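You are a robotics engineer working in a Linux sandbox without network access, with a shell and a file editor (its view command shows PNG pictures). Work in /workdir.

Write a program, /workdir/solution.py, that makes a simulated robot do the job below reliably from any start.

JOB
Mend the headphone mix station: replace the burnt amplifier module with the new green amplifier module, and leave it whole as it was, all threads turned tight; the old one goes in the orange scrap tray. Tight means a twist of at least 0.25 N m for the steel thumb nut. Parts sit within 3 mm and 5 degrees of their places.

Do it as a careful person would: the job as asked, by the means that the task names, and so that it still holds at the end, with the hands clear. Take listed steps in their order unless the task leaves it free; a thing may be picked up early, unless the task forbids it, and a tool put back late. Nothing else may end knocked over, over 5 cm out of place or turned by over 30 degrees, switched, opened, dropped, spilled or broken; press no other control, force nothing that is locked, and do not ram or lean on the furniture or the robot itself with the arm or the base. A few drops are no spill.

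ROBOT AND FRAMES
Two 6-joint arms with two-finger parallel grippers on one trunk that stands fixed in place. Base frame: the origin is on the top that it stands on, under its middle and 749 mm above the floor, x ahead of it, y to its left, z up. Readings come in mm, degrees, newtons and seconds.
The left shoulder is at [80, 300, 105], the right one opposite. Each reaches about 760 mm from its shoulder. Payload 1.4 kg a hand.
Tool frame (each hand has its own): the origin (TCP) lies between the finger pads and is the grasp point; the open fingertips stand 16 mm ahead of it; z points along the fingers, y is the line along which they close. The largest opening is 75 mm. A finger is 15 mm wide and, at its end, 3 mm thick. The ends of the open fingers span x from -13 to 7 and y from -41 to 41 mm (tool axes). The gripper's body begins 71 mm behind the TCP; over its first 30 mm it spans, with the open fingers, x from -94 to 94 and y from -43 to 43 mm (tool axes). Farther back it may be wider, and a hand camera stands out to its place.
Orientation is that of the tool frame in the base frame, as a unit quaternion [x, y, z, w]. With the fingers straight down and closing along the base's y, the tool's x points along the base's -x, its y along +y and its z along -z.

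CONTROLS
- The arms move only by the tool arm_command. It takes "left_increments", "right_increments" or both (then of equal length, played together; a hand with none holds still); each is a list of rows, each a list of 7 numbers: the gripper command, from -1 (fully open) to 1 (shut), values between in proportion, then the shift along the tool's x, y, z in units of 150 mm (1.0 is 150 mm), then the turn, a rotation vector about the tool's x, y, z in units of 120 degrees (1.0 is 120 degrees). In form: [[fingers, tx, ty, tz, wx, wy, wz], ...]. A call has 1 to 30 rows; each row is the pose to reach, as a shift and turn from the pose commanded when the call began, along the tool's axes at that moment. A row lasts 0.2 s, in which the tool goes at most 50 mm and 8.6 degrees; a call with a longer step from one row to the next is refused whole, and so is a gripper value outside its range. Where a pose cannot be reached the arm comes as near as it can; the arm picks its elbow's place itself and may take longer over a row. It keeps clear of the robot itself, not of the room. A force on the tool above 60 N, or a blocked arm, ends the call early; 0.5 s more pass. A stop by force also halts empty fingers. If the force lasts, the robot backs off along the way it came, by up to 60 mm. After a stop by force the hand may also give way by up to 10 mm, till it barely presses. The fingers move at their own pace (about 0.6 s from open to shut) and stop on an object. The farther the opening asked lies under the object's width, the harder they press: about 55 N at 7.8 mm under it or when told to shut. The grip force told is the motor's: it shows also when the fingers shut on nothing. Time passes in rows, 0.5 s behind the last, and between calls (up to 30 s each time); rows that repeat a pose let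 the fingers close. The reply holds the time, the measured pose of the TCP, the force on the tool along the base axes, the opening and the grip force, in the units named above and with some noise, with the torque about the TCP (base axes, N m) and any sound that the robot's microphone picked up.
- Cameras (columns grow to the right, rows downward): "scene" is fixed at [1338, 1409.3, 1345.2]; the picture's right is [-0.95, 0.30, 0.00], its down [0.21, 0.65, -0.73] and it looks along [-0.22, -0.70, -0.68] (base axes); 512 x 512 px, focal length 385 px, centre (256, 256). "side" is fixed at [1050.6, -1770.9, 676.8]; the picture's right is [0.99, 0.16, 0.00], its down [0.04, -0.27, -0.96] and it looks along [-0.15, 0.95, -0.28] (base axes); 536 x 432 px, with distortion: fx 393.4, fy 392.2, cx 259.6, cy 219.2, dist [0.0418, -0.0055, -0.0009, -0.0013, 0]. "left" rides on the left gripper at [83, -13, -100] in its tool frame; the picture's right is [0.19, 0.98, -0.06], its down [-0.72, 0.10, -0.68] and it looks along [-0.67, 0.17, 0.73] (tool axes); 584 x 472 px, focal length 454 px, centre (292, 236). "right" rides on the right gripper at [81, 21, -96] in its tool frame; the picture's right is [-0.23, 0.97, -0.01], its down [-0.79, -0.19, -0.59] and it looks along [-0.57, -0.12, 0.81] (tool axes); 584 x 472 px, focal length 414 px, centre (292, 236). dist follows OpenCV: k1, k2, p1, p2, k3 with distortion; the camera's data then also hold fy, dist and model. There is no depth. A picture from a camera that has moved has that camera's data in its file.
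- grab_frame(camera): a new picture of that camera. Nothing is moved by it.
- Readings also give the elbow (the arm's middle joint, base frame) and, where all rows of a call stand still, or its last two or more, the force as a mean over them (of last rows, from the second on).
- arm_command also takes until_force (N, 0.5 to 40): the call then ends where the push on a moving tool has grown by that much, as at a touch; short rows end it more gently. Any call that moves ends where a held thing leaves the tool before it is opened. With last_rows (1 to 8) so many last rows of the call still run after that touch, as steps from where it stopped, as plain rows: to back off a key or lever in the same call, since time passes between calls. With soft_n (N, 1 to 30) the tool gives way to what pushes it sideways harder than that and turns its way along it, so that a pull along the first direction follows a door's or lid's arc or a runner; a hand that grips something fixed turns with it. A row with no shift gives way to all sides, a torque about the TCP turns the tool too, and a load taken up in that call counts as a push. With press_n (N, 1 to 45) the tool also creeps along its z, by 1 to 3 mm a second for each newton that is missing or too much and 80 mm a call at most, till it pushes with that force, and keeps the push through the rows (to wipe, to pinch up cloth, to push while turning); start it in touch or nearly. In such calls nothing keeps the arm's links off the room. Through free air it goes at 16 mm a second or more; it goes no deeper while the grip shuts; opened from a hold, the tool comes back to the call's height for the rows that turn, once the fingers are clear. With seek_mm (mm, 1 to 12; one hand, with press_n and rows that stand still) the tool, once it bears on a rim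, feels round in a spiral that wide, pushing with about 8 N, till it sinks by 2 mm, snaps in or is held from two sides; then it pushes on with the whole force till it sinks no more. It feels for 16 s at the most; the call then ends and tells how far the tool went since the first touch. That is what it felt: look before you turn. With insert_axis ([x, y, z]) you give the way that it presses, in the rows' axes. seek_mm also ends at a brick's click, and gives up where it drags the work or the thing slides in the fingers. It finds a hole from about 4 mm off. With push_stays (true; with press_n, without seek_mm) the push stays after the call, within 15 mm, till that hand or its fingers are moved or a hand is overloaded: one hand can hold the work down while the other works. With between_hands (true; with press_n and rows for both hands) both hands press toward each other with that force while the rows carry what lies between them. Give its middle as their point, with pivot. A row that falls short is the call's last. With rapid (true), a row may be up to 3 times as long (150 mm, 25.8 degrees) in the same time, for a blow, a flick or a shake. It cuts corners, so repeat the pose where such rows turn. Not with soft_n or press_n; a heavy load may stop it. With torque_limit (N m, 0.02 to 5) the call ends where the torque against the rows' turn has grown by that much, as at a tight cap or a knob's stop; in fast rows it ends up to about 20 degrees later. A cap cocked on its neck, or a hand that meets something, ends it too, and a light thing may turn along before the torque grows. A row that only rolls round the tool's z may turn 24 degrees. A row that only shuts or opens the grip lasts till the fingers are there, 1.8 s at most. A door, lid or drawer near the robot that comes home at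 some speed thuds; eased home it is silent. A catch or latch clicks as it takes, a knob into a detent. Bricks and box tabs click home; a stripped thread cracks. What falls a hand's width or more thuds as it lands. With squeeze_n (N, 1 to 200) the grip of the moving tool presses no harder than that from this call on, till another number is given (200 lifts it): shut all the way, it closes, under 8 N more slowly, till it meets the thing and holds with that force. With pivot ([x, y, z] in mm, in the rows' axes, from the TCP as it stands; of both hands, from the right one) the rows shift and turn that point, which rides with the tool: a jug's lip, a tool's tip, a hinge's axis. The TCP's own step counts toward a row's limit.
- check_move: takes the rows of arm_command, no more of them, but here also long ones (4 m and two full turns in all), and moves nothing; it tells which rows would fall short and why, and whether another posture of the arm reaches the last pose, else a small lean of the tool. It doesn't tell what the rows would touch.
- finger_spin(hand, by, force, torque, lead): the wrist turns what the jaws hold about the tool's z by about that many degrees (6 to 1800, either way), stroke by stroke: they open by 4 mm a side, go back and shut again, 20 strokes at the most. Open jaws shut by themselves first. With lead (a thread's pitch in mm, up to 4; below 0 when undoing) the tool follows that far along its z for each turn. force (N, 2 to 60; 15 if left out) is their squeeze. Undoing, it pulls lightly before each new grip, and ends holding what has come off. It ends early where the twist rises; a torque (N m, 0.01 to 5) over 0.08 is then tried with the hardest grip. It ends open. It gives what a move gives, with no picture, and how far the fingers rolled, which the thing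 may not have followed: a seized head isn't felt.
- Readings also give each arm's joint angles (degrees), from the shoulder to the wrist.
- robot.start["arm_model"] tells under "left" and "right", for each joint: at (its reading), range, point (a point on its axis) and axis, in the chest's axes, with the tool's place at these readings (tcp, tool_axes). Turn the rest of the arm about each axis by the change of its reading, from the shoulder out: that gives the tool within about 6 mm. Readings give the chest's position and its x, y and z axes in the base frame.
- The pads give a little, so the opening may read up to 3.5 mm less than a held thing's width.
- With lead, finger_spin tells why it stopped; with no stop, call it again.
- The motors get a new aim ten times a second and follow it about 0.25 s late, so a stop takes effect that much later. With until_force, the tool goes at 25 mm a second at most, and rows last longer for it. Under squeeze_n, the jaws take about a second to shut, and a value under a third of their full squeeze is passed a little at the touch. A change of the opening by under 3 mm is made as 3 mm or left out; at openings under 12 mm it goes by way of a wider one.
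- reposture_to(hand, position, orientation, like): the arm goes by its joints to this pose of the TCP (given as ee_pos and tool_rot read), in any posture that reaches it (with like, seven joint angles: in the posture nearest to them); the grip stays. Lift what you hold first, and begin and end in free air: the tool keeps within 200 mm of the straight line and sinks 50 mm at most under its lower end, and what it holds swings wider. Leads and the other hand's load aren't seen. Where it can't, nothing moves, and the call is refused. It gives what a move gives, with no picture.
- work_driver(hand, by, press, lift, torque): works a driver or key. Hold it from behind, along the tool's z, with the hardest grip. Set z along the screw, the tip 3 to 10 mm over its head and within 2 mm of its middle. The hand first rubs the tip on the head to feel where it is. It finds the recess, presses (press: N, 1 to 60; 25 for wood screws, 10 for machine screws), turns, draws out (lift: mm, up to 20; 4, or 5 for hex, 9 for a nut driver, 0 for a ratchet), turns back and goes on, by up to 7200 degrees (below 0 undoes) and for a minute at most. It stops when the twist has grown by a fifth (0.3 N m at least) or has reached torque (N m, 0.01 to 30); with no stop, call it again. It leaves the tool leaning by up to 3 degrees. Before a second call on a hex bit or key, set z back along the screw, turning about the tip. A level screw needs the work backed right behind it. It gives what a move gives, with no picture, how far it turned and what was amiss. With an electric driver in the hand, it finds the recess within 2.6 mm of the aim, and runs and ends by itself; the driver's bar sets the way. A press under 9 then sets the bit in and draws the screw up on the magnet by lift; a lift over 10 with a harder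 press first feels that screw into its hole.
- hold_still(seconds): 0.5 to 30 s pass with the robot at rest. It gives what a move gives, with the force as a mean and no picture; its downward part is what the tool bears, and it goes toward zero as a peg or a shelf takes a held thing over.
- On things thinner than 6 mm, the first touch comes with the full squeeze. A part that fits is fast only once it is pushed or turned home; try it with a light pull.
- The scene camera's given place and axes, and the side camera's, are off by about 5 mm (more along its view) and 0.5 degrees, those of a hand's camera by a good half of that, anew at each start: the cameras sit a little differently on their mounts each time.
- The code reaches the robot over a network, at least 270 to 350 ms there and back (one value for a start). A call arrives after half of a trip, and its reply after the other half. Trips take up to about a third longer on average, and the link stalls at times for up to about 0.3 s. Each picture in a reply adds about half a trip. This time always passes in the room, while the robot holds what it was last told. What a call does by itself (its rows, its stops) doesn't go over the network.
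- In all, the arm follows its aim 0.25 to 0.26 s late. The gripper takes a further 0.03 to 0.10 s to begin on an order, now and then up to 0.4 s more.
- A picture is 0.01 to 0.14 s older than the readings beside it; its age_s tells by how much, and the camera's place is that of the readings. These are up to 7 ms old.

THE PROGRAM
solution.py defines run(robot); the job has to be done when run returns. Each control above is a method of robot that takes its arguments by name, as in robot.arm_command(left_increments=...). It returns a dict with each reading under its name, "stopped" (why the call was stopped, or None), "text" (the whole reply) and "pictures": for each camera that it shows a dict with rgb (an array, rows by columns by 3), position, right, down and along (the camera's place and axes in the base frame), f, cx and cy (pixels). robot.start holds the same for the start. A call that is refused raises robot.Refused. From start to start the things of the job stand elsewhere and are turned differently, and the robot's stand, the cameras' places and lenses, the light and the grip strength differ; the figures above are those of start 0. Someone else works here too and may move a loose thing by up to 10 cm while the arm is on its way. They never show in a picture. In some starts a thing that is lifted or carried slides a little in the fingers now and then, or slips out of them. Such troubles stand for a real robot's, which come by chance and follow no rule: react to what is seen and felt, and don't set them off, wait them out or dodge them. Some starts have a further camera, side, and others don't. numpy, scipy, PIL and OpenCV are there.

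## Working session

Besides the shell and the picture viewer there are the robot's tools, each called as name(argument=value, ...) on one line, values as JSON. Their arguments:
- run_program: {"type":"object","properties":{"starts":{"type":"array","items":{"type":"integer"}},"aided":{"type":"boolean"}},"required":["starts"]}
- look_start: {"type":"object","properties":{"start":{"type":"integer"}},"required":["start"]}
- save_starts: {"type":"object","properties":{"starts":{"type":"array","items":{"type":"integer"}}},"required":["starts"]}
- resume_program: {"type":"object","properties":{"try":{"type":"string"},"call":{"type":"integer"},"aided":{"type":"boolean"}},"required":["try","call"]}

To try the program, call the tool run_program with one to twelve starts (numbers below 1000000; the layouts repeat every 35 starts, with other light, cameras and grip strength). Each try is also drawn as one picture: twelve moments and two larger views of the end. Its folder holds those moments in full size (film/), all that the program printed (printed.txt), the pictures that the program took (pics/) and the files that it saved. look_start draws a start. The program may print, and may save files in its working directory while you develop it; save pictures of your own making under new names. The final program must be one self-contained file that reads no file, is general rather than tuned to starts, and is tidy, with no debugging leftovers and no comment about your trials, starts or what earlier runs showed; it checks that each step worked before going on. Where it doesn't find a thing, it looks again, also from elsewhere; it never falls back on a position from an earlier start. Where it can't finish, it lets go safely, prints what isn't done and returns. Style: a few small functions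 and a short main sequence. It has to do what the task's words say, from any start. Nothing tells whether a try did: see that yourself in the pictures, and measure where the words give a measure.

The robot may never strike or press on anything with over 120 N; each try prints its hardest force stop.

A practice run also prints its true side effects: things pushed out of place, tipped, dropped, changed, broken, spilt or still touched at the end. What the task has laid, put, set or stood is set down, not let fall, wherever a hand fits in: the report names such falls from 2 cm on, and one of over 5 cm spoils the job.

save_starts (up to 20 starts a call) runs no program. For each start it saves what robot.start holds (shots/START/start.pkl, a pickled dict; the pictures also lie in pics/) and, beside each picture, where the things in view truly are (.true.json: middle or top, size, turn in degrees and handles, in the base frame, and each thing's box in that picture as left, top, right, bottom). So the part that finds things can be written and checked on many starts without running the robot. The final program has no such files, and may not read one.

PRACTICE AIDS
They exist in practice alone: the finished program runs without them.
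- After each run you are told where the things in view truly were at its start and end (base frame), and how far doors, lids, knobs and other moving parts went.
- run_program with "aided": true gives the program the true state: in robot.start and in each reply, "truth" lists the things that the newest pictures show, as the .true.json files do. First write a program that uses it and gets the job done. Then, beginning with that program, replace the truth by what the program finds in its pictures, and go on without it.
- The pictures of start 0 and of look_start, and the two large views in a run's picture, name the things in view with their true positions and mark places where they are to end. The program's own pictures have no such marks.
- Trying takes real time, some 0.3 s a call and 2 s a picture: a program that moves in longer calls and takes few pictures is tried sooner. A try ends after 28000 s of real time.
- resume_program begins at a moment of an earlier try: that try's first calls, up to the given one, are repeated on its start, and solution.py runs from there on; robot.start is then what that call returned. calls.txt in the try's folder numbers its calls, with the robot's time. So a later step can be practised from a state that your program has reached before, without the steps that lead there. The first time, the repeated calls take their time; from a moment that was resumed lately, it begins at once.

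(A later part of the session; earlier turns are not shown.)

```bash
cd /workdir && cat src/b_vision.py; sed -n 40,80p devlib.py; cat lv.py
```

```text
# ------------------------------------------------------------------ pictures and edge models
# An edge model is a function of the eye's position (in the part's frame).  It returns rows of
# [point, direction out across the edge, tangent, colour contrast across the edge].

MIX = np.array([[.333, .333, .333], [1.2, -1.2, 0], [.5, .5, -1]], np.float32)
ANY = np.zeros(3)
COARSE, MARGIN = 3, 80
CELL = 3
CHART = np.concatenate(np.meshgrid(np.arange(-150, 660, CELL), np.arange(-780, 780, CELL), 0), -1)


def log_colour(rgb):
    """Brightness and two colour differences, all but free of the lighting."""
    return np.log(np.asarray(rgb, np.float32) + 20) @ MIX.T


def contrast(inside, outside):
    d = log_colour(outside) - log_colour(inside)
    return d / norm(d)


def likeness(colours, rgb):
    """From 0 to 1, how much these logarithmic colours resemble a paint, which glare may make pale."""
    brightness, *hue = log_colour(rgb)
    depth = np.clip(colours[..., 1:] @ hue / norm(hue) ** 2, .35, 1)
    unlike = np.hypot(.2 * (colours[..., 0] - brightness), norm(colours[..., 1:] - depth[..., None] * hue))
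    return np.sqrt(depth) * np.exp(-(unlike / (.32 + .15 * norm(hue))) ** 2)


def line(a, b, out, colour=ANY, n=8):
    a, b = np.array(a, float), np.array(b, float)
    t = (np.arange(n) + .5) / n
    return np.c_[a + t[:, None] * (b - a), np.tile(np.r_[out, (b - a) / norm(b - a), colour], (n, 1))]


def circle(centre, radius, colour=ANY, n=24):
    a = (np.arange(n) + .5) * 2 * np.pi / n
    out = np.c_[np.cos(a), np.sin(a), 0 * a]
    return np.c_[centre + radius * out, out, -out[:, 1], out[:, 0], 0 * a, np.tile(colour, (n, 1))]


def rectangle(centre, length, width, colour=ANY, step=5):
    corners = np.add(centre, np.array([[-1, -1, 0], [1, -1, 0], [1, 1, 0], [-1, 1, 0]]) * (length / 2, width / 2, 0))
    outs = [(0, -1, 0), (1, 0, 0), (0, 1, 0), (-1, 0, 0)]
    return np.vstack([line(corners[i], corners[(i + 1) % 4], outs[i], colour, int((length, width)[i % 2] / step) + 1)
                      for i in range(4)])


def stripe(a, b, width, colour, n):
    """The two edges of a level line of this width."""
    out = np.cross((0, 0, 1), np.subtract(b, a)) / norm(np.subtract(b, a))
    return np.vstack([line(a + s * width / 2 * out, b + s * width / 2 * out, s * out, colour, n) for s in (-1, 1)])


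def flanks(eye, centre, radius, low, high, colour=ANY, n=4):
    """The two outlines of an upright cylinder."""
    d = eye[:2] - centre[:2]
    half = np.arccos(min(radius / (norm(d) + 1e-9), 1))
    outs = [np.array([np.cos(a), np.sin(a), 0]) for a in np.arctan2(d[1], d[0]) + np.array([half, -half])]
    return np.vstack([line(centre + radius * o + (0, 0, low), centre + radius * o + (0, 0, high), o, colour, n)
                      for o in outs])


def facing(edges, eye, sign=1):
    """The edges on the side towards the eye, or with sign -1 on the far side."""
    return edges[sign * ((eye - edges[:, :3]) * edges[:, 3:6]).sum(1) > 0]


def unhidden(edges, eye, cylinders=(), boxes=()):
    """Drops the edges behind upright cylinders (x, y, radius, low, high) or boxes (low, high)."""
    P = edges[:, :3] + .6 * edges[:, 3:6]
    D = np.where(np.abs(eye - P) < 1e-9, 1e-9, eye - P)
    hidden = np.zeros(len(P), bool)
    for x, y, radius, low, high in cylinders:
        q = P[:, :2] - (x, y)
        a, b = (D[:, :2] ** 2).sum(1), (q * D[:, :2]).sum(1)
        root = np.sqrt(np.maximum(b * b - a * ((q * q).sum(1) - radius ** 2), 0))
        t0, t1 = (low - P[:, 2]) / D[:, 2], (high - P[:, 2]) / D[:, 2]
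        enter = np.maximum((-b - root) / a, np.minimum(t0, t1))
        hidden |= np.minimum((root - b) / a, np.maximum(t0, t1)) > np.maximum(enter, 0) + 1e-3
    for low, high in boxes:
        t0, t1 = (np.array(low) - P) / D, (np.array(high) - P) / D
        hidden |= np.maximum(t0, t1).min(1) > np.maximum(np.minimum(t0, t1).max(1), 0) + 1e-3
    return edges[~hidden]


def turned(eye, profile, colour=ANY):
    """The outline of a part that is turned about z; its profile is (radius, height) from the bottom up."""
    corners = np.array([(0, profile[0][1]), *profile, (0, profile[-1][1])])
    normals = np.diff(corners, axis=0)[:, ::-1] * (1, -1)
    edges = [flanks(eye, np.zeros(3), r, low + .5, high - .5, colour, int((high - low) / 2))
             for (r, low), (same, high) in itertools.pairwise(profile) if r == same and high - low > 3]
    for (r, z), faces in zip(profile, itertools.pairwise(normals / norm(normals)[:, None])):
        ring = circle((0, 0, z), r, colour, 32)
        lit = np.c_[((eye - ring[:, :3]) * ring[:, 3:6]).sum(1), np.full(32, eye[2] - z)] @ np.transpose(faces) > 0
        ring[:, 3:6] = ring[:, 3:6] * sum(faces)[0] + (0, 0, sum(faces)[1])
        edges.append(ring[lit[:, 0] != lit[:, 1]])
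    return np.vstack(edges)


def camera_pose(picture):
    u, _, vt = np.linalg.svd(np.array([picture["right"], picture["down"], picture["along"]]).T)
    return pose(u @ vt, picture["position"])


def sample(image, uv):
    uv = uv.astype(np.float32)
    return cv2.remap(image, uv[..., 0], uv[..., 1], cv2.INTER_LINEAR, borderMode=cv2.BORDER_REPLICATE)


class Match:
    """A fitted pose, the share and number of edge points that agree, and the fit's information."""

    def __init__(self, T, share=0.0, count=0, information=None):
        self.T, self.share, self.count, self.information = T, share, count, information
        self.worth = (share - .5) * np.sqrt(count)


class View:
    """A picture and its camera's pose; parts are fitted in the frame that this pose is given in."""

    def __init__(self, picture, camera):
        self.picture, self.rgb, self.f, self.camera = picture, picture["rgb"], picture["f"], camera
        self.centre = np.array([picture["cx"], picture["cy"]]) - .5
        self.soft = cv2.GaussianBlur(self.rgb.astype(np.float32), (0, 0), .7)
        self.covered = np.zeros(self.rgb.shape[:2], np.uint8)
        self.size = np.array(self.covered.shape[::-1])

    def pixel(self, Q):
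        return Q[..., :2] / np.maximum(Q[..., 2:], 1) * self.f + self.centre

    def project(self, points):
        return self.pixel(apply(inv(self.camera), points))

    def cover(self, points):
        """Marks the outline of these points as hiding what lies behind it."""
        Q = apply(inv(self.camera), points)
        if Q[:, 2].max() > 10:
            hull = cv2.convexHull(self.pixel(np.maximum(Q, (-1e9, -1e9, 5))).round().astype(np.int32))
            cv2.fillConvexPoly(self.covered, hull, 1)
            cv2.polylines(self.covered, [hull], True, 1, 8)

    def shows(self, uv):
        inside = ((uv > 3) & (uv < self.size - 4)).all(-1)
        uv = np.where(inside[..., None], uv, 0).round().astype(int)
        return inside & (self.covered[uv[..., 1], uv[..., 0]] == 0)

    def chart(self, height):
        """The colours of a level plane as seen from above, and where the picture shows it well."""
        points = CHART + (0, 0, height)
        uv, away = self.project(points), norm(points - self.camera[:3, 3])
        return log_colour(sample(self.soft, uv)), self.shows(uv) & (away < 2.1 * (self.camera[2, 3] - height))

    def patches(self, colour, radius, height, count, region=True):
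        """The places on a level plane that look most like a round patch of this colour."""
        colours, seen = self.chart(height)
        blurred = cv2.GaussianBlur(np.dstack([colours * seen[..., None], seen]), (0, 0), .45 * radius / CELL)
        colours = blurred[..., :3] / (blurred[..., 3:] + 1e-6)
        around = [np.where(np.roll(seen, step, (0, 1)), norm(colours - np.roll(colours, step, (0, 1))), .3)
                  for step in circle(ANY, 2 * radius / CELL, n=8)[:, :2].round().astype(int)]
        score = np.tanh(2 * np.sort(around, 0)[:4].mean(0)) * likeness(colours, colour) * seen * region
        peaks = (score > .02) & (score == cv2.dilate(score, np.ones((radius, radius))))
        return CHART[peaks][np.argsort(-score[peaks])[:count]] + (0, 0, height)

    def colour_at(self, points):
        uv = self.project(points)
        uv = uv[self.shows(uv)]
        return np.median(log_colour(sample(self.soft, uv[None])[0]), 0) if len(uv) else ANY

    def outline(self, model, C):
        """The model's edges for a pose in the camera's frame, with their pixels and normals."""
        edges = model(inv(C)[:3, 3])
        Q = apply(C, edges[:, :3])
        edges, Q = edges[Q[:, 2] > 20], Q[Q[:, 2] > 20]
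        uv = self.pixel(Q)
        out, along = (self.pixel(Q + .1 * edges[:, k:k + 3] @ C[:3, :3].T) - uv for k in (3, 6))
        normals = along[:, ::-1] * (1, -1) / (norm(along)[:, None] + 1e-12)
        return edges, uv, normals * np.where((normals * out).sum(1) < 0, -1, 1)[:, None]

    def edge_offsets(self, uv, normals, colours, reach):
        """How far along each normal the nearest fitting edge lies, and its strength."""
        steps = np.arange(-reach - 2, reach + 3.0)
        spots = uv[:, None] + steps[:, None] * normals[:, None]
        rgb = sum(sample(self.soft, spots + k * (normals[:, ::-1] * (-1, 1))[:, None]) for k in (-1, 0, 1)) / 3
        profile = log_colour(rgb)
        change, steps = profile[:, 2:] - profile[:, :-2], steps[1:-1]
        rise = np.where(colours.any(1)[:, None], np.einsum("nkc,nc->nk", change, colours), norm(change))
        rise *= rise > .45 * norm(change)
        peaks = rise * (rise >= np.roll(rise, 1, 1)) * (rise > np.roll(rise, -1, 1))
        peaks[:, [0, -1]] = 0
        worth = np.minimum(peaks, .25 + .2 * peaks) * np.exp(-.5 * (steps / (.7 * reach)) ** 2)
        n, k = np.arange(len(uv)), worth.argmax(1).clip(2, len(steps) - 3)
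        plain = rgb[:, 2:] - rgb[:, :-2]
        near = np.einsum("nkc,nc->nk", plain[n[:, None], k[:, None] + np.arange(-2, 3)], plain[n, k])
        m = near[:, 1:4].argmax(1)
        a, b, c = near[n, m], near[n, m + 1], near[n, m + 2]
        return steps[k] + m - 1 + np.clip(.5 * (a - c) / np.minimum(a - 2 * b + c, -1e-6), -.5, .5), peaks[n, k]

    def fit(self, model, T, sigma, reaches=(10, 6, 4, 3, 3), prior=None, axes=SAME):
        """Fits a part's pose; sigma is the room around the prior, along axes given in the part's frame."""
        C, expected = inv(self.camera) @ T, inv(self.camera) @ (T if prior is None else prior)
        scaled = np.transpose([log6(inv(axes) @ exp6(.01 * step) @ axes) / .01 / sigma for step in np.eye(6)])
        stiffness = scaled.T @ scaled
        for reach in reaches:
            edges, uv, normals = self.outline(model, C)
            seen = self.shows(uv)
            if seen.sum() < 8:
                return Match(T)
            edges, uv, normals = edges[seen], uv[seen], normals[seen]
            offsets, strength = self.edge_offsets(uv, normals, edges[:, 9:], reach)
            goal = (uv * normals).sum(1) + offsets
            for cut in (1.3 * reach, .65 * reach, .43 * reach):
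                Q = apply(C, edges[:, :3])
                miss = goal - (self.pixel(Q) * normals).sum(1)
                pull = np.c_[normals, -(normals * Q[:, :2]).sum(1) / Q[:, 2]] * self.f / Q[:, 2:] @ C[:3, :3]
                J = np.c_[pull, np.radians(np.cross(edges[:, :3], pull))]
                weight = np.clip((strength - .03) / .12, 0, 1) * np.clip(1 - (miss / cut) ** 2, 0, 1) ** 2
                information = J.T @ (J * weight[:, None]) + stiffness
                C = C @ exp6(np.linalg.solve(information, J.T @ (weight * miss) - stiffness @ log6(inv(expected) @ C)))
        good = (np.abs(miss) < 1) & (strength > .05)
        return Match(self.camera @ C, good.mean(), good.sum(), information)

    @functools.lru_cache(1)
    def gradients(self):
        small = cv2.resize(log_colour(self.soft), None, fx=1 / COARSE, fy=1 / COARSE, interpolation=cv2.INTER_AREA)
        clear = cv2.resize(self.covered, small.shape[1::-1], interpolation=cv2.INTER_NEAREST)[..., None] == 0
        return [cv2.Sobel(cv2.GaussianBlur(small, (0, 0), .6), -1, 1 - k, k, ksize=1) * clear for k in (0, 1)]

    @functools.lru_cache(256)
    def response(self, direction, *colour):
        """Coarse map of how well, from 0 to 60, the picture shows an edge of this direction and contrast."""
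        (gx, gy), (c, s) = self.gradients(), np.float32([np.cos(direction * np.pi / 8), np.sin(direction * np.pi / 8)])
        across, along = gx * c + gy * s, gx * s - gy * c
        power, stray = (np.einsum("ijc,ijc->ij", g, g) for g in (across, along))
        fitting = np.maximum(across @ np.float32(colour), 0) ** 2 if any(colour) else power
        return np.pad(np.uint8(60 * fitting / (power + 2 * stray + .02)), MARGIN)

    def slide(self, model, T, reach):
        """Slides a model up to reach pixels over the picture; gives the best score and pose."""
        m, C = min(int(reach / COARSE), MARGIN // 2), inv(self.camera) @ T
        edges, uv, normals = self.outline(model, C)
        cells = ((uv + .5) / COARSE - .5).round().astype(int)
        directions = (np.arctan2(normals[:, 1], normals[:, 0]) * 8 / np.pi).round().astype(int) % 16
        near = ((cells >= -m) & (cells < self.size // COARSE + m)).all(1)
        score = np.zeros((2 * m + 1, 2 * m + 1), np.uint16)
        for (u, v), direction, colour in zip((cells[near] + MARGIN).tolist(), directions[near].tolist(), edges[near, 9:].tolist()):
            score += self.response(direction, *colour)[v - m:v + m + 1, u - m:u + m + 1]
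        dv, du = (np.array(np.unravel_index(score.argmax(), score.shape)) - m) * COARSE / self.f
        if C[2, 3] > 40:
            return score.max(), self.camera @ shift(du * C[2, 3], dv * C[2, 3]) @ C
        return score.max(), T


        out.append(v)
    return out
def getview(run,n):
    "a view that a traced run took at call n"
    d=pickle.load(open(f'{run}/view_{n:04d}.pkl','rb'));d['pic']['rgb']=cv2.imdecode(d['pic']['rgb'],1)
    v=View(d['pic'],d['cam']);v.__dict__.update(d)
    for h in finger_hulls(v.width):v.cover(apply(v.tool,h))
    return v
def rect(v,T,z,xr,yr,s=4,gridstep=10):
    X,Y=np.meshgrid(np.arange(xr[0],xr[1],1/s),np.arange(yr[1],yr[0],-1/s))
    uv=v.project(apply(T,np.stack([X,Y,0*X+z],-1)));im=cv2.remap(v.rgb[...,::-1].copy(),*uv.astype(np.float32).transpose(2,0,1),cv2.INTER_CUBIC)
    if gridstep:
        for x in range(-200,200,gridstep):
            for y in range(-200,200,gridstep):
                cv2.circle(im,(int((x-xr[0])*s),int((yr[1]-y)*s)),2 if x%50==0 and y%50==0 else 1,(0,0,255) if x and y else (255,255,0),-1)
    return im
def draw(v,model,T,s=2,im=None,col=(255,0,255)):
    if im is None: im=cv2.resize(v.rgb[...,::-1],None,fx=s,fy=s,interpolation=cv2.INTER_CUBIC)
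    e,uv,n=v.outline(model,inv(v.camera)@T)
    for p in uv[v.shows(uv)]:cv2.circle(im,tuple(int(x) for x in ((p+.5)*s-.5)*16),16,col,-1,cv2.LINE_AA,4)
    return im
def tri(obs):
    A=np.zeros((3,3));B=np.zeros(3);R=[]
    for v,T,uv in obs:
        C=inv(T)@v.camera;d=C[:3,:3]@np.r_[(np.array(uv)-v.centre)/v.f,1];d/=norm(d);P=np.eye(3)-np.outer(d,d);A+=P;B+=P@C[:3,3];R.append((P,C[:3,3]))
    x=np.linalg.solve(A,B);return x,np.round([norm(P@(x-c)) for P,c in R],1)
def bundle(views,Ts,make,p0,psig,sig=(2,2,2,.5,.5,.5),reaches=(8,5,4,3,3,3)):
    "joint fit of the dimensions p and one pose per view"
    p=np.array(p0,float);n=len(p);T0=list(Ts);Ts=list(Ts);N=n+6*len(views)
    for reach in reaches:
        A=np.zeros((N,N));g=np.zeros(N);A[:n,:n]=np.diag(1/np.square(psig));g[:n]=(np.array(p0)-p)/np.square(psig);sh=[]
        for i,(v,T) in enumerate(zip(views,Ts)):
            C=inv(v.camera)@T;e,uv,nr=v.outline(make(p),C);s=v.shows(uv);e,uv,nr=e[s],uv[s],nr[s]
            off,st=v.edge_offsets(uv,nr,e[:,9:],reach);J=np.zeros((len(e),N))
            for k in range(n):
                e2=make(p+.01*np.eye(n)[k])(inv(C)[:3,3]);d=norm(e[:,None,:6]-e2[:,:6]);j=d.argmin(1)
                J[:,k]=((v.pixel(apply(C,e2[j,:3]))-uv)*nr).sum(1)/.01*(d.min(1)<.1)
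            for k in range(6):J[:,n+6*i+k]=((v.pixel(apply(C@exp6(.01*np.eye(6)[k]),e[:,:3]))-uv)*nr).sum(1)/.01
            w=np.clip((st-.03)/.12,0,1)*np.clip(1-(off/(reach*(1 if reach>3 else .6)))**2,0,1)**2
            A+=J.T@(J*w[:,None]);g+=J.T@(w*off);k=np.arange(6)+n+6*i;A[k,k]+=1/np.square(sig);g[k]-=log6(inv(T0[i])@T)/np.square(sig)
            sh.append(((abs(off)<1)&(st>.05)).mean())
"montage of a traced run's views: lv.py run [calls...]"
from devlib import *
from m import mont
import glob
run='runs/'+sys.argv[1];ns=[int(x) for x in sys.argv[2:]] or sorted(int(f[-8:-4]) for f in glob.glob(run+'/view_*.pkl'))
ims=[]
for n in ns:
    v=getview(run,n);im=v.rgb[...,::-1].copy();cv2.putText(im,f'{n} {v.side}',(5,28),0,1,(0,255,255),2);ims.append(im)
k=1 if len(ims)<2 else 2 if len(ims)<5 else 3 if len(ims)<10 else 4 if len(ims)<17 else 6
mont('v/m1.png',ims,k,min(1,2.6/k))
```

```bash
cd /workdir && ls && wc -l src/*.py && cat src/a_geometry.py src/e_arm.py
```

```text
__pycache__
build.py
cal.py
cal2.py
cal3.py
desync.py
dev.py
devlib.py
devrun.py
ed.py
err.py
exp_nut.py
exp_on.py
fake.py
fing.py
fitcase.py
fitmod.py
fitsmall.py
gd.py
geo.py
guard.py
guardfit.py
jl.py
lab.py
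lag.py
lv.py
m.py
mont.py
old
own.py
pics
pl.py
plan_test.py
runs
seg.py
shots
sm.py
sol.py
solution.py
src
stairs.pkl
start0
stiff.py
t1.py
t10.py
t2.py
t3.py
t4.py
t5.py
t6.py
t7.py
t8.py
t9.py
tab.py
tab2.py
tracer.py
v
vis.py
  137 src/a_geometry.py
  253 src/b_vision.py
  197 src/c_parts.py
   63 src/d_calibration.py
  274 src/e_arm.py
  145 src/f_bench.py
  190 src/g_seeing.py
  149 src/h_planning.py
  389 src/i_handling.py
   74 src/j_job.py
 1871 total
"""Replaces the amplifier module of the headphone mix station.

The hand cameras match edge models of the parts; the same sightings calibrate
both arms.  Units are mm, degrees and newtons, and poses are 4 x 4 matrices.
"""
import contextlib
import functools
import itertools

import cv2
import numpy as np
from scipy.spatial.transform import Rotation

# ------------------------------------------------------------------ poses


def pose(rotation=np.eye(3), position=(0, 0, 0)):
    T = np.eye(4)
    T[:3, :3], T[:3, 3] = rotation, position
    return T


def shift(x=0.0, y=0.0, z=0.0):
    """Translation; takes arrays as well."""
    T = np.zeros(np.broadcast(x, y, z).shape + (4, 4)) + np.eye(4)
    T[..., 0, 3], T[..., 1, 3], T[..., 2, 3] = x, y, z
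    return T


def turn(axis, degrees):
    """Rotation about x, y or z (0, 1, 2); takes an array of angles as well."""
    a = np.radians(degrees)
    i, j = (axis + 1) % 3, (axis + 2) % 3
    T = np.zeros(np.shape(a) + (4, 4)) + np.eye(4)
    T[..., i, i] = T[..., j, j] = np.cos(a)
    T[..., j, i], T[..., i, j] = np.sin(a), -np.sin(a)
    return T


def level(x, y, z, yaw):
    return shift(x, y, z) @ turn(2, yaw)


def yaw_of(T):
    return np.degrees(np.arctan2(T[1, 0] - T[0, 1], T[0, 0] + T[1, 1]))


def tilt_of(T):
    return np.degrees(np.arccos(np.clip(T[..., 2, 2], -1, 1)))


def wrap(degrees, period=360):
    return (degrees + period / 2) % period - period / 2


def inv(T):
    return pose(T[:3, :3].T, -T[:3, :3].T @ T[:3, 3])


def apply(T, points):
    return np.asarray(points, float) @ T[:3, :3].T + T[:3, 3]


def exp6(x):
    """Pose from a shift and a rotation vector."""
    return pose(cv2.Rodrigues(np.radians(np.asarray(x[3:], float)))[0], x[:3])


def log6(T):
    return np.r_[T[:3, 3], np.degrees(Rotation.from_matrix(T[:3, :3]).as_rotvec())]


def norm(v):
    return np.linalg.norm(v, axis=-1)


def grid(*axes):
    return np.array(list(itertools.product(*axes)), float).T


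SAME, DOWN = np.eye(4), turn(1, 180)

# ------------------------------------------------------------------ the arms' geometry

SHOULDER = {"left": np.array([60., 300, 105]), "right": np.array([60., -300, 105])}
LINKS = [(0, 0, 0), (20, 0, 0), (0, 0, 264), (-60, 0, 245), (0, 0, 74), (0, 0, 0)]
AXES = [2, 1, 1, 1, 0, 2]
WRIST_TO_TOOL = shift(44, 0, 166.27)
LOWER = np.array([-148, -88, 2, -88, -88, -118.])
UPPER = np.array([148, 118, 175, 88, 88, 118.])
STIFFNESS = np.array([80, 80, 80, 10, 10, 10.])  # N m per radian
TIP, PAD = 15.8, (0, 0, 11)  # the fingertips and the middle of a grip, ahead of the TCP


def frames(side, q):
    """The six link frames and the tool's frame, for one posture or many."""
    T, out = shift(*SHOULDER[side]), []
    for k, (link, axis) in enumerate(zip(LINKS, AXES)):
        T = T @ shift(*link) @ turn(axis, q[..., k])
        out.append(T)
    return out + [T @ WRIST_TO_TOOL]


def forward(side, q):
    return frames(side, q)[-1]


def inverse(side, T):
    """Joint angles for one tool pose or many; NaN where it is out of reach."""
    x, y, z = np.moveaxis((T @ inv(WRIST_TO_TOOL))[..., :3, 3] - SHOULDER[side], -1, 0)
    swing = np.degrees(np.arctan2(y, x))
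    R = turn(2, -swing) @ T
    pitch = np.arctan2(R[..., 0, 2], R[..., 2, 2]) % (2 * np.pi)
    r, z = np.hypot(x, y) - 20 - 74 * np.sin(pitch), z - 74 * np.cos(pitch)
    upper, fore = 264, np.hypot(60, 245)
    with np.errstate(invalid="ignore"):
        bend = np.arccos((r * r + z * z - upper ** 2 - fore ** 2) / (2 * upper * fore))
    lift = np.arctan2(r, z) - np.arctan2(fore * np.sin(bend), upper + fore * np.cos(bend))
    elbow = bend + np.arctan2(60, 245)
    return np.degrees(np.stack([np.radians(swing), lift, elbow, pitch - lift - elbow,
                                -np.arcsin(R[..., 1, 2].clip(-1, 1)), np.arctan2(R[..., 1, 0], R[..., 1, 1])], -1))


def slack(q):
    """Degrees left to the nearest joint limit or to a stretched elbow."""
    room = np.minimum(q - LOWER, UPPER - q)
    room[..., 2] -= 28
    return np.nan_to_num(room.min(-1), nan=-99)


def jacobian(side, q, point=(0, 0, 0)):
    """Metres that a point of the tool moves per radian of each joint, for one posture or many."""
    *links, tool = frames(side, q)
    at = (tool @ np.r_[point, 1])[..., :3]
    return np.stack([np.cross(T[..., :3, axis], at - T[..., :3, 3]) for T, axis in zip(links, AXES)], -2) / 1000


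# ------------------------------------------------------------------ the arms


class Trouble(Exception):
    """A step did not work."""


class OutOfReach(Trouble):
    """The robot would not take a pose."""


def above(T, height):
    """A pose of the tool, moved upward within the plane of the fingers."""
    up = (0, 0, 1) - T[:3, 1] * T[2, 1]
    return shift(*height * up / norm(up)) @ T


class Arm:
    """One arm, driven by its joints so that their friction and softness can be allowed for."""

    def __init__(self, robot, side, calibration):
        self.robot, self.side, self.calibration = robot, side, calibration
        self.other = self.q = self.table_hue = None
        self.part = self.grasp = None  # what it holds, and the tool's pose in that part's frame
        self.note(robot.start)
        self.command, self.opening, self.stuck = self.q, 75.0, False
        self.given_mount = inv(forward(side, self.q)) @ camera_pose(robot.start["pictures"][side])
        self.mount = self.given_mount
        # Each joint trails its command by an offset plus a friction band in the direction of travel.
        self.lag = np.c_[np.zeros(6), [.2, .65, .45, .55, .45, .3]]
        self.lag_spread = np.tile(np.diag([.5, .2]) ** 2, (6, 1, 1))

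    def note(self, reply):
        """Takes in the readings; the tool's position refines the rounded joint angles."""
        mirror = -np.sign(SHOULDER[self.side][1])
        q = (np.delete(reply[self.side + "_joint angles"], 2) - (0, 0, 0, 0, 90, 0)) * (mirror, 1, 1, 1, mirror, mirror)
        off = reply[self.side + "_ee_pos"] - forward(self.side, q)[:3, 3]
        self.note_posture(q + np.degrees(off @ np.linalg.pinv(1000 * jacobian(self.side, q))))
        self.width, self.force = reply[self.side + "_width"], np.array(reply[self.side + "_contact_force"])

    def note_posture(self, q):
        if self.q is not None and np.abs(q - self.q).max() > .1:
            self.calibration.moved(self.side, q - self.q)
        self.q = q

    @property
    def tool(self):
        return self.calibration.tool(self.side, self.q)

    @property
    def holds(self):
        return self.part is not None and self.width > self.part.width - 7 > self.opening - 3

    def joints(self, T):
        return self.calibration.joints(self.side, T)

    def call(self, rows, **options):
        try:
            reply = self.robot.arm_command(**{self.side + "_increments": rows}, **options)
        except self.robot.Refused as refusal:
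            raise Trouble(f"a move of the {self.side} arm was refused: {refusal}") from refusal
        self.note(reply)
        self.other.note(reply)
        if reply["stopped"] or "out of reach" in reply["text"]:  # the robot has set the command to the reading
            self.command = self.q
            self.lag_spread[:, 0, 0] += .3 ** 2
            if not reply["stopped"]:
                raise OutOfReach(f"the {self.side} arm cannot reach")
        return reply

    def send(self, postures, openings=None, **options):
        """Commands these postures in turn, with more rows wherever a step is too long for one."""
        path, widths = [self.command], [self.opening]
        longest = np.array([45, 8.2]) * (3 if "rapid" in options else 1)
        for q, opening in zip(postures, itertools.repeat(self.opening) if openings is None else openings):
            step = log6(inv(forward(self.side, path[-1])) @ forward(self.side, q))
            rows = int((norm(step.reshape(2, 3)) / longest).max()) + 1
            path += list(np.linspace(path[-1], q, rows + 1)[1:])
            widths += [opening] * rows
        poses, reply = forward(self.side, np.array(path)), None
        for part in np.array_split(np.arange(1, len(path)), (len(path) + 28) // 30):
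            steps = np.array([log6(inv(poses[part[0] - 1]) @ poses[k]) for k in part])
            for before, step in itertools.pairwise(steps):
                if norm(step[3:] - before[3:]) > 180:
                    step[3:] *= 1 - 360 / norm(step[3:])
            rows = np.c_[1 - np.array(widths)[part] / 37.5, steps[:, :3] / 150, steps[:, 3:] / 120].tolist()
            self.command, self.opening = path[part[-1]], widths[part[-1]]
            if (reply := self.call(rows, **options))["stopped"]:
                break
        return reply

    def bend(self, newtons, q, point=None, recoil_upright=False):
        """How far the joints give while a point of the tool, or the held part, pushes down (or pulls up).

        With recoil_upright the force leans a little, so that a sudden release sends the tool straight up.
        """
        J = jacobian(self.side, q, inv(self.grasp)[:3, 3] if point is None else point)
        force = (np.linalg.inv(np.swapaxes(J, -1, -2) / STIFFNESS @ J) if recoil_upright else np.eye(3))[..., 2:]
        return np.degrees(-newtons * (J @ force)[..., 0] / force[..., 2, :] / STIFFNESS)

    def sag(self, q):
        """How far the command has to lie off a posture in which the arm rests with what it holds."""
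        return self.lag[:, 0] + (self.bend(-self.part.weight, q) if self.part else 0)

    def aims(self, path, lead=0):
        """The commands under which the joints follow a path, from its second posture on."""
        way = np.sign(np.diff(path, axis=0)) * (np.ptp(path, axis=0) > .04)
        return path[1:] + self.sag(path[1:]) + np.maximum(.9 * self.lag[:, 1], lead * way) * way

    def follow(self, waypoints, pace=35, free=True, lead=0):
        """Moves through joint waypoints at about pace mm a row, slowing at sharp corners and at the end."""
        points = np.array([self.q, *waypoints])
        steps = np.array([log6(inv(a) @ b) * (1, 1, 1, 5, 5, 5) for a, b in itertools.pairwise(forward(self.side, points))])
        distance = np.cumsum(np.r_[0, np.maximum(norm(steps.reshape(-1, 2, 3)).max(1), 1e-6)])
        legs = np.diff(points, axis=0) / (norm(np.diff(points, axis=0))[:, None] + 1e-9)
        stops = np.r_[0, distance[1:-1][(legs[1:] * legs[:-1]).sum(1) < .85], distance[-1]]
        marks = [0]
        for a, b in itertools.pairwise(stops):
            t = np.linspace(0, 1, int(1.3 * (b - a) / pace) + 3)[1:]
            marks += list(a + (t + t * t * (3 - 2 * t)) / 2 * (b - a))
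        path = np.array([np.interp(marks, distance, c) for c in points.T]).T
        reply = self.send(self.aims(path, lead))
        if reply["stopped"]:
            raise Trouble(f"the {self.side} arm was stopped: {reply['stopped']}")
        self.stuck = np.abs(self.q - points[0]) < .13
        if free:
            self.learn_lag(np.diff(points, axis=0), self.q - points[0])

    def learn_lag(self, legs, moved):
        """Learns from how far each joint has stopped behind its command."""
        self.lag_spread[:, 0, 0] += 2e-4 * np.abs(legs).sum(0).max() + 1e-3
        self.lag_spread[:, 1, 1] += 2e-4
        way = np.sign(np.where(self.stuck | (len(legs) > 1), legs[-1] * (np.abs(legs[-1]) > .04), moved))
        for k in np.flatnonzero(way):
            h, P = np.array([1, way[k]]), self.lag_spread[k]
            surprise = (self.command - self.q - self.sag(self.q))[k] - way[k] * self.lag[k, 1]
            if not self.stuck[k] or surprise * way[k] > 0:
                gain = P @ h / (h @ P @ h + .14 ** 2)
                self.lag[k] += gain * surprise
                self.lag_spread[k] = P - np.outer(gain, h @ P)
        self.lag[:, 1] = self.lag[:, 1].clip(.05, 2.5)

    def straight(self, T, pace=12, free=True):
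        """Moves the tool along a straight line."""
        start = self.tool
        step = log6(inv(start) @ T)
        shares = np.linspace(0, 1, int(max(norm(step[:3]) / 25, norm(step[3:]) / 8)) + 2)[1:]
        waypoints = self.joints(np.array([start @ exp6(share * step) for share in shares]))
        if slack(waypoints).min() < -12 or np.any((waypoints < LOWER - 1.5) | (waypoints > UPPER + 1.5)):
            raise OutOfReach(f"the {self.side} arm cannot reach")
        self.follow(waypoints, pace, free)

    def miss(self, T):
        """How far the tool is from a pose; height and angles count less than level distance."""
        off = (self.tool - T)[:3, 3]
        return max(norm(off[:2]), .5 * abs(off[2]), .7 * norm(log6(inv(self.tool) @ T)[3:]))

    def nudge(self, off, tolerance):
        """Turns the joints that are off by more than matters, if any; one that has stuck is led further than before."""
        if not np.isfinite(off).all():
            raise OutOfReach(f"the {self.side} arm cannot reach")
        off = off * (np.abs(off) * np.maximum(np.radians(1000 * norm(jacobian(self.side, self.q))), 1) > tolerance)
        if off.any():
            self.follow([self.q + off], lead=self.stuck * (self.command - self.q - self.sag(self.q)))
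        return off.any()

    def settle(self, T, tolerance):
        for _ in range(5):
            if self.miss(T) > tolerance:
                self.nudge(self.joints(T) - self.q, .35 * tolerance)

    def dip(self, depth):
        """The turn of the shoulder alone that lowers the tool this far."""
        return np.eye(6)[1] * np.degrees(-depth / 1000 / jacobian(self.side, self.q)[1, 2])

    def trim(self, T, tolerance):
        """Corrects the wrist, if need be, so that a dip brings the held part to a pose."""
        held = self.tool @ inv(self.grasp)
        J = jacobian(self.side, self.q, inv(self.grasp)[:3, 3])[[1, 3, 4]]
        _, pitch, swing = np.degrees(np.linalg.solve(1000 * J.T, (T - held)[:3, 3]))
        return self.nudge(np.array([0, 0, 0, pitch, swing, yaw_of(inv(self.tool) @ T @ self.grasp)]), tolerance)

    def grip(self, *openings):
        """Moves the fingers to these openings in turn."""
        self.opening = openings[-1]
        self.call([[1 - opening / 37.5] + [0] * 6 for opening in openings])

    def relax(self):
        """Takes the force out of the arm, where it is."""
        self.send([self.q + self.lag[:, 0]])

    def rise(self, height, free=True):
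        """Lifts the tool by this much, or by as much as is in reach."""
        for share in (1, .7, .4):
            with contextlib.suppress(OutOfReach):
                return self.straight(shift(z=share * height) @ self.tool, free=free)

    def push(self, newtons, q, *load, **options):
        """Eases into the push that bend describes, with the arm at the posture q."""
        bend = self.bend(newtons, q, *load, **options)
        goal = q + self.lag[:, 0] + bend + np.clip(bend, -self.lag[:, 1], self.lag[:, 1])
        rows = int(np.abs((goal - self.command) * STIFFNESS).max() / 130) + 1
        return self.send(np.linspace(self.command, goal, rows + 1)[1:])

    def view(self, picture):
        view = View(picture, self.tool @ self.mount)
        for hull in finger_hulls(self.width):
            view.cover(apply(self.tool, hull))
        return view

    def look(self):
        picture = self.robot.grab_frame(camera=self.side)["pictures"][self.side]
        read = camera_pose(picture) @ inv(self.given_mount)
        if norm((read - forward(self.side, self.q))[:3, 3]) > 1:
            self.note_posture(inverse(self.side, read))
        return self.view(picture)

    def find_camera(self, views):
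        """Finds the camera's true place on the hand from the outlines of the fingers."""
        model, matches = finger_edges(self.width), []
        for view in [View(view.picture, self.given_mount) for view in views]:
            matches.append(view.fit(model, view.slide(model, SAME, 24)[1], [3, 3, 3, .05, .05, .05], (10, 8, 5, 3, 3), SAME))
        best = sorted(matches, key=lambda match: match.share)[-3:]
        self.mount = shift(*-np.median([match.T[:3, 3] for match in best], 0)) @ self.given_mount


# Spheres (x, y, z, radius) that fill a finger, the hand and the links down to the shoulder.
FINGER = np.array([(x, y, z, r) for z, y, r, xs in (
    (12.5, 1, 3.3, (-4, 3.5)), (4, 2, 3.5, (-10, -3, 3.5)), (-5, 3, 4, (-16, -6, 3)), (-15, 4, 5, (-23, -10, 2)),
    (-28, 7, 8, (-31, -16, 0)), (-46, 11, 12, (-48, -27, -5)), (-60, 13, 14, (-76, -50, -28, -6))) for x in xs])
HAND = np.array([(x, y, -84, 17) for x in (-78, -45, -10) for y in (-28, 0, 28)]
                + [(-44, 0, z, 31) for z in (-112, -140, -166)] + [(x, 0, -105, 17) for x in (-5, 22, 48)])
LINK_SPHERES = {3: np.array([(-67, 0, 84, 35), (-67, 0, 54, 35), (0, 0, 26, 45)]),
                2: np.array([(-53, 0, 245, 50), (-56, 0, 180, 38), (-56, 0, 125, 40), (-35, 0, 65, 58), (0, 0, 5, 60)]),
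                1: np.array([(0, 0, 205, 46), (0, 0, 150, 46), (0, 0, 90, 46), (0, 0, 35, 48), (0, 0, -20, 56)])}


def spheres(arm, q, width=None, true=True):
    """Centres and radii of the spheres that fill the arm, for one posture or many.

    With a width the hand is empty and that far open; else it is as now, with what it holds.
    They lie where the arm truly is, or else where the robot's own collision guard takes it to be.
    """
    laden, width = width is None, arm.width if width is None else width
    F = frames(arm.side, q + true * arm.calibration.x[Calibration.PLACE[arm.side][:6]])
    groups = [(F[6], (FINGER + (0, width / 2, 0, 0)) * (1, s, 1, 1)) for s in (-1, 1)]
    groups += [(F[6], np.vstack([HAND, [*(arm.mount[:3, 3] + (-3, 0, -8)), 26]]))]
    for low, high in arm.part.solids[:1] if arm.part and laden else ():
        points = grid(*[np.linspace(a, b, int((b - a) / 32) + 2) for a, b in zip(low, high)]).T
        groups.append((F[6], np.c_[apply(inv(arm.grasp), points), np.full(len(points), 2)]))
    groups += [(F[k], balls) for k, balls in LINK_SPHERES.items()]
    centres = [balls[:, :3] @ np.swapaxes(T[..., :3, :3], -1, -2) + T[..., None, :3, 3] for T, balls in groups]
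    return np.concatenate(centres, -2), np.concatenate([balls[:, 3] for _, balls in groups])


def gap_to_boxes(centres, radii, boxes):
    """Least distance from the spheres to boxes (pose of the middle, half sizes)."""
    gap = np.full(centres.shape[:-2], 999.)
    for T, half in boxes:
        outside = np.abs(apply(inv(T), centres)) - half
        gap = np.minimum(gap, (norm(np.maximum(outside, 0)) + np.minimum(outside.max(-1), 0) - radii).min(-1))
    return gap


def gap_to_spheres(centres, radii, others, other_radii):
    square = (centres ** 2).sum(-1)[..., None] + (others ** 2).sum(-1)[..., None, :] - 2 * centres @ np.swapaxes(others, -1, -2)
    return (np.sqrt(np.maximum(square, 0)) - radii[:, None] - other_radii).min((-1, -2))


def gap_to_itself(centres, radii):
    """Least distance of the hand from its own upper arm."""
    return gap_to_spheres(centres[..., :-13, :], radii[:-13], centres[..., -5:, :], radii[-5:])
```

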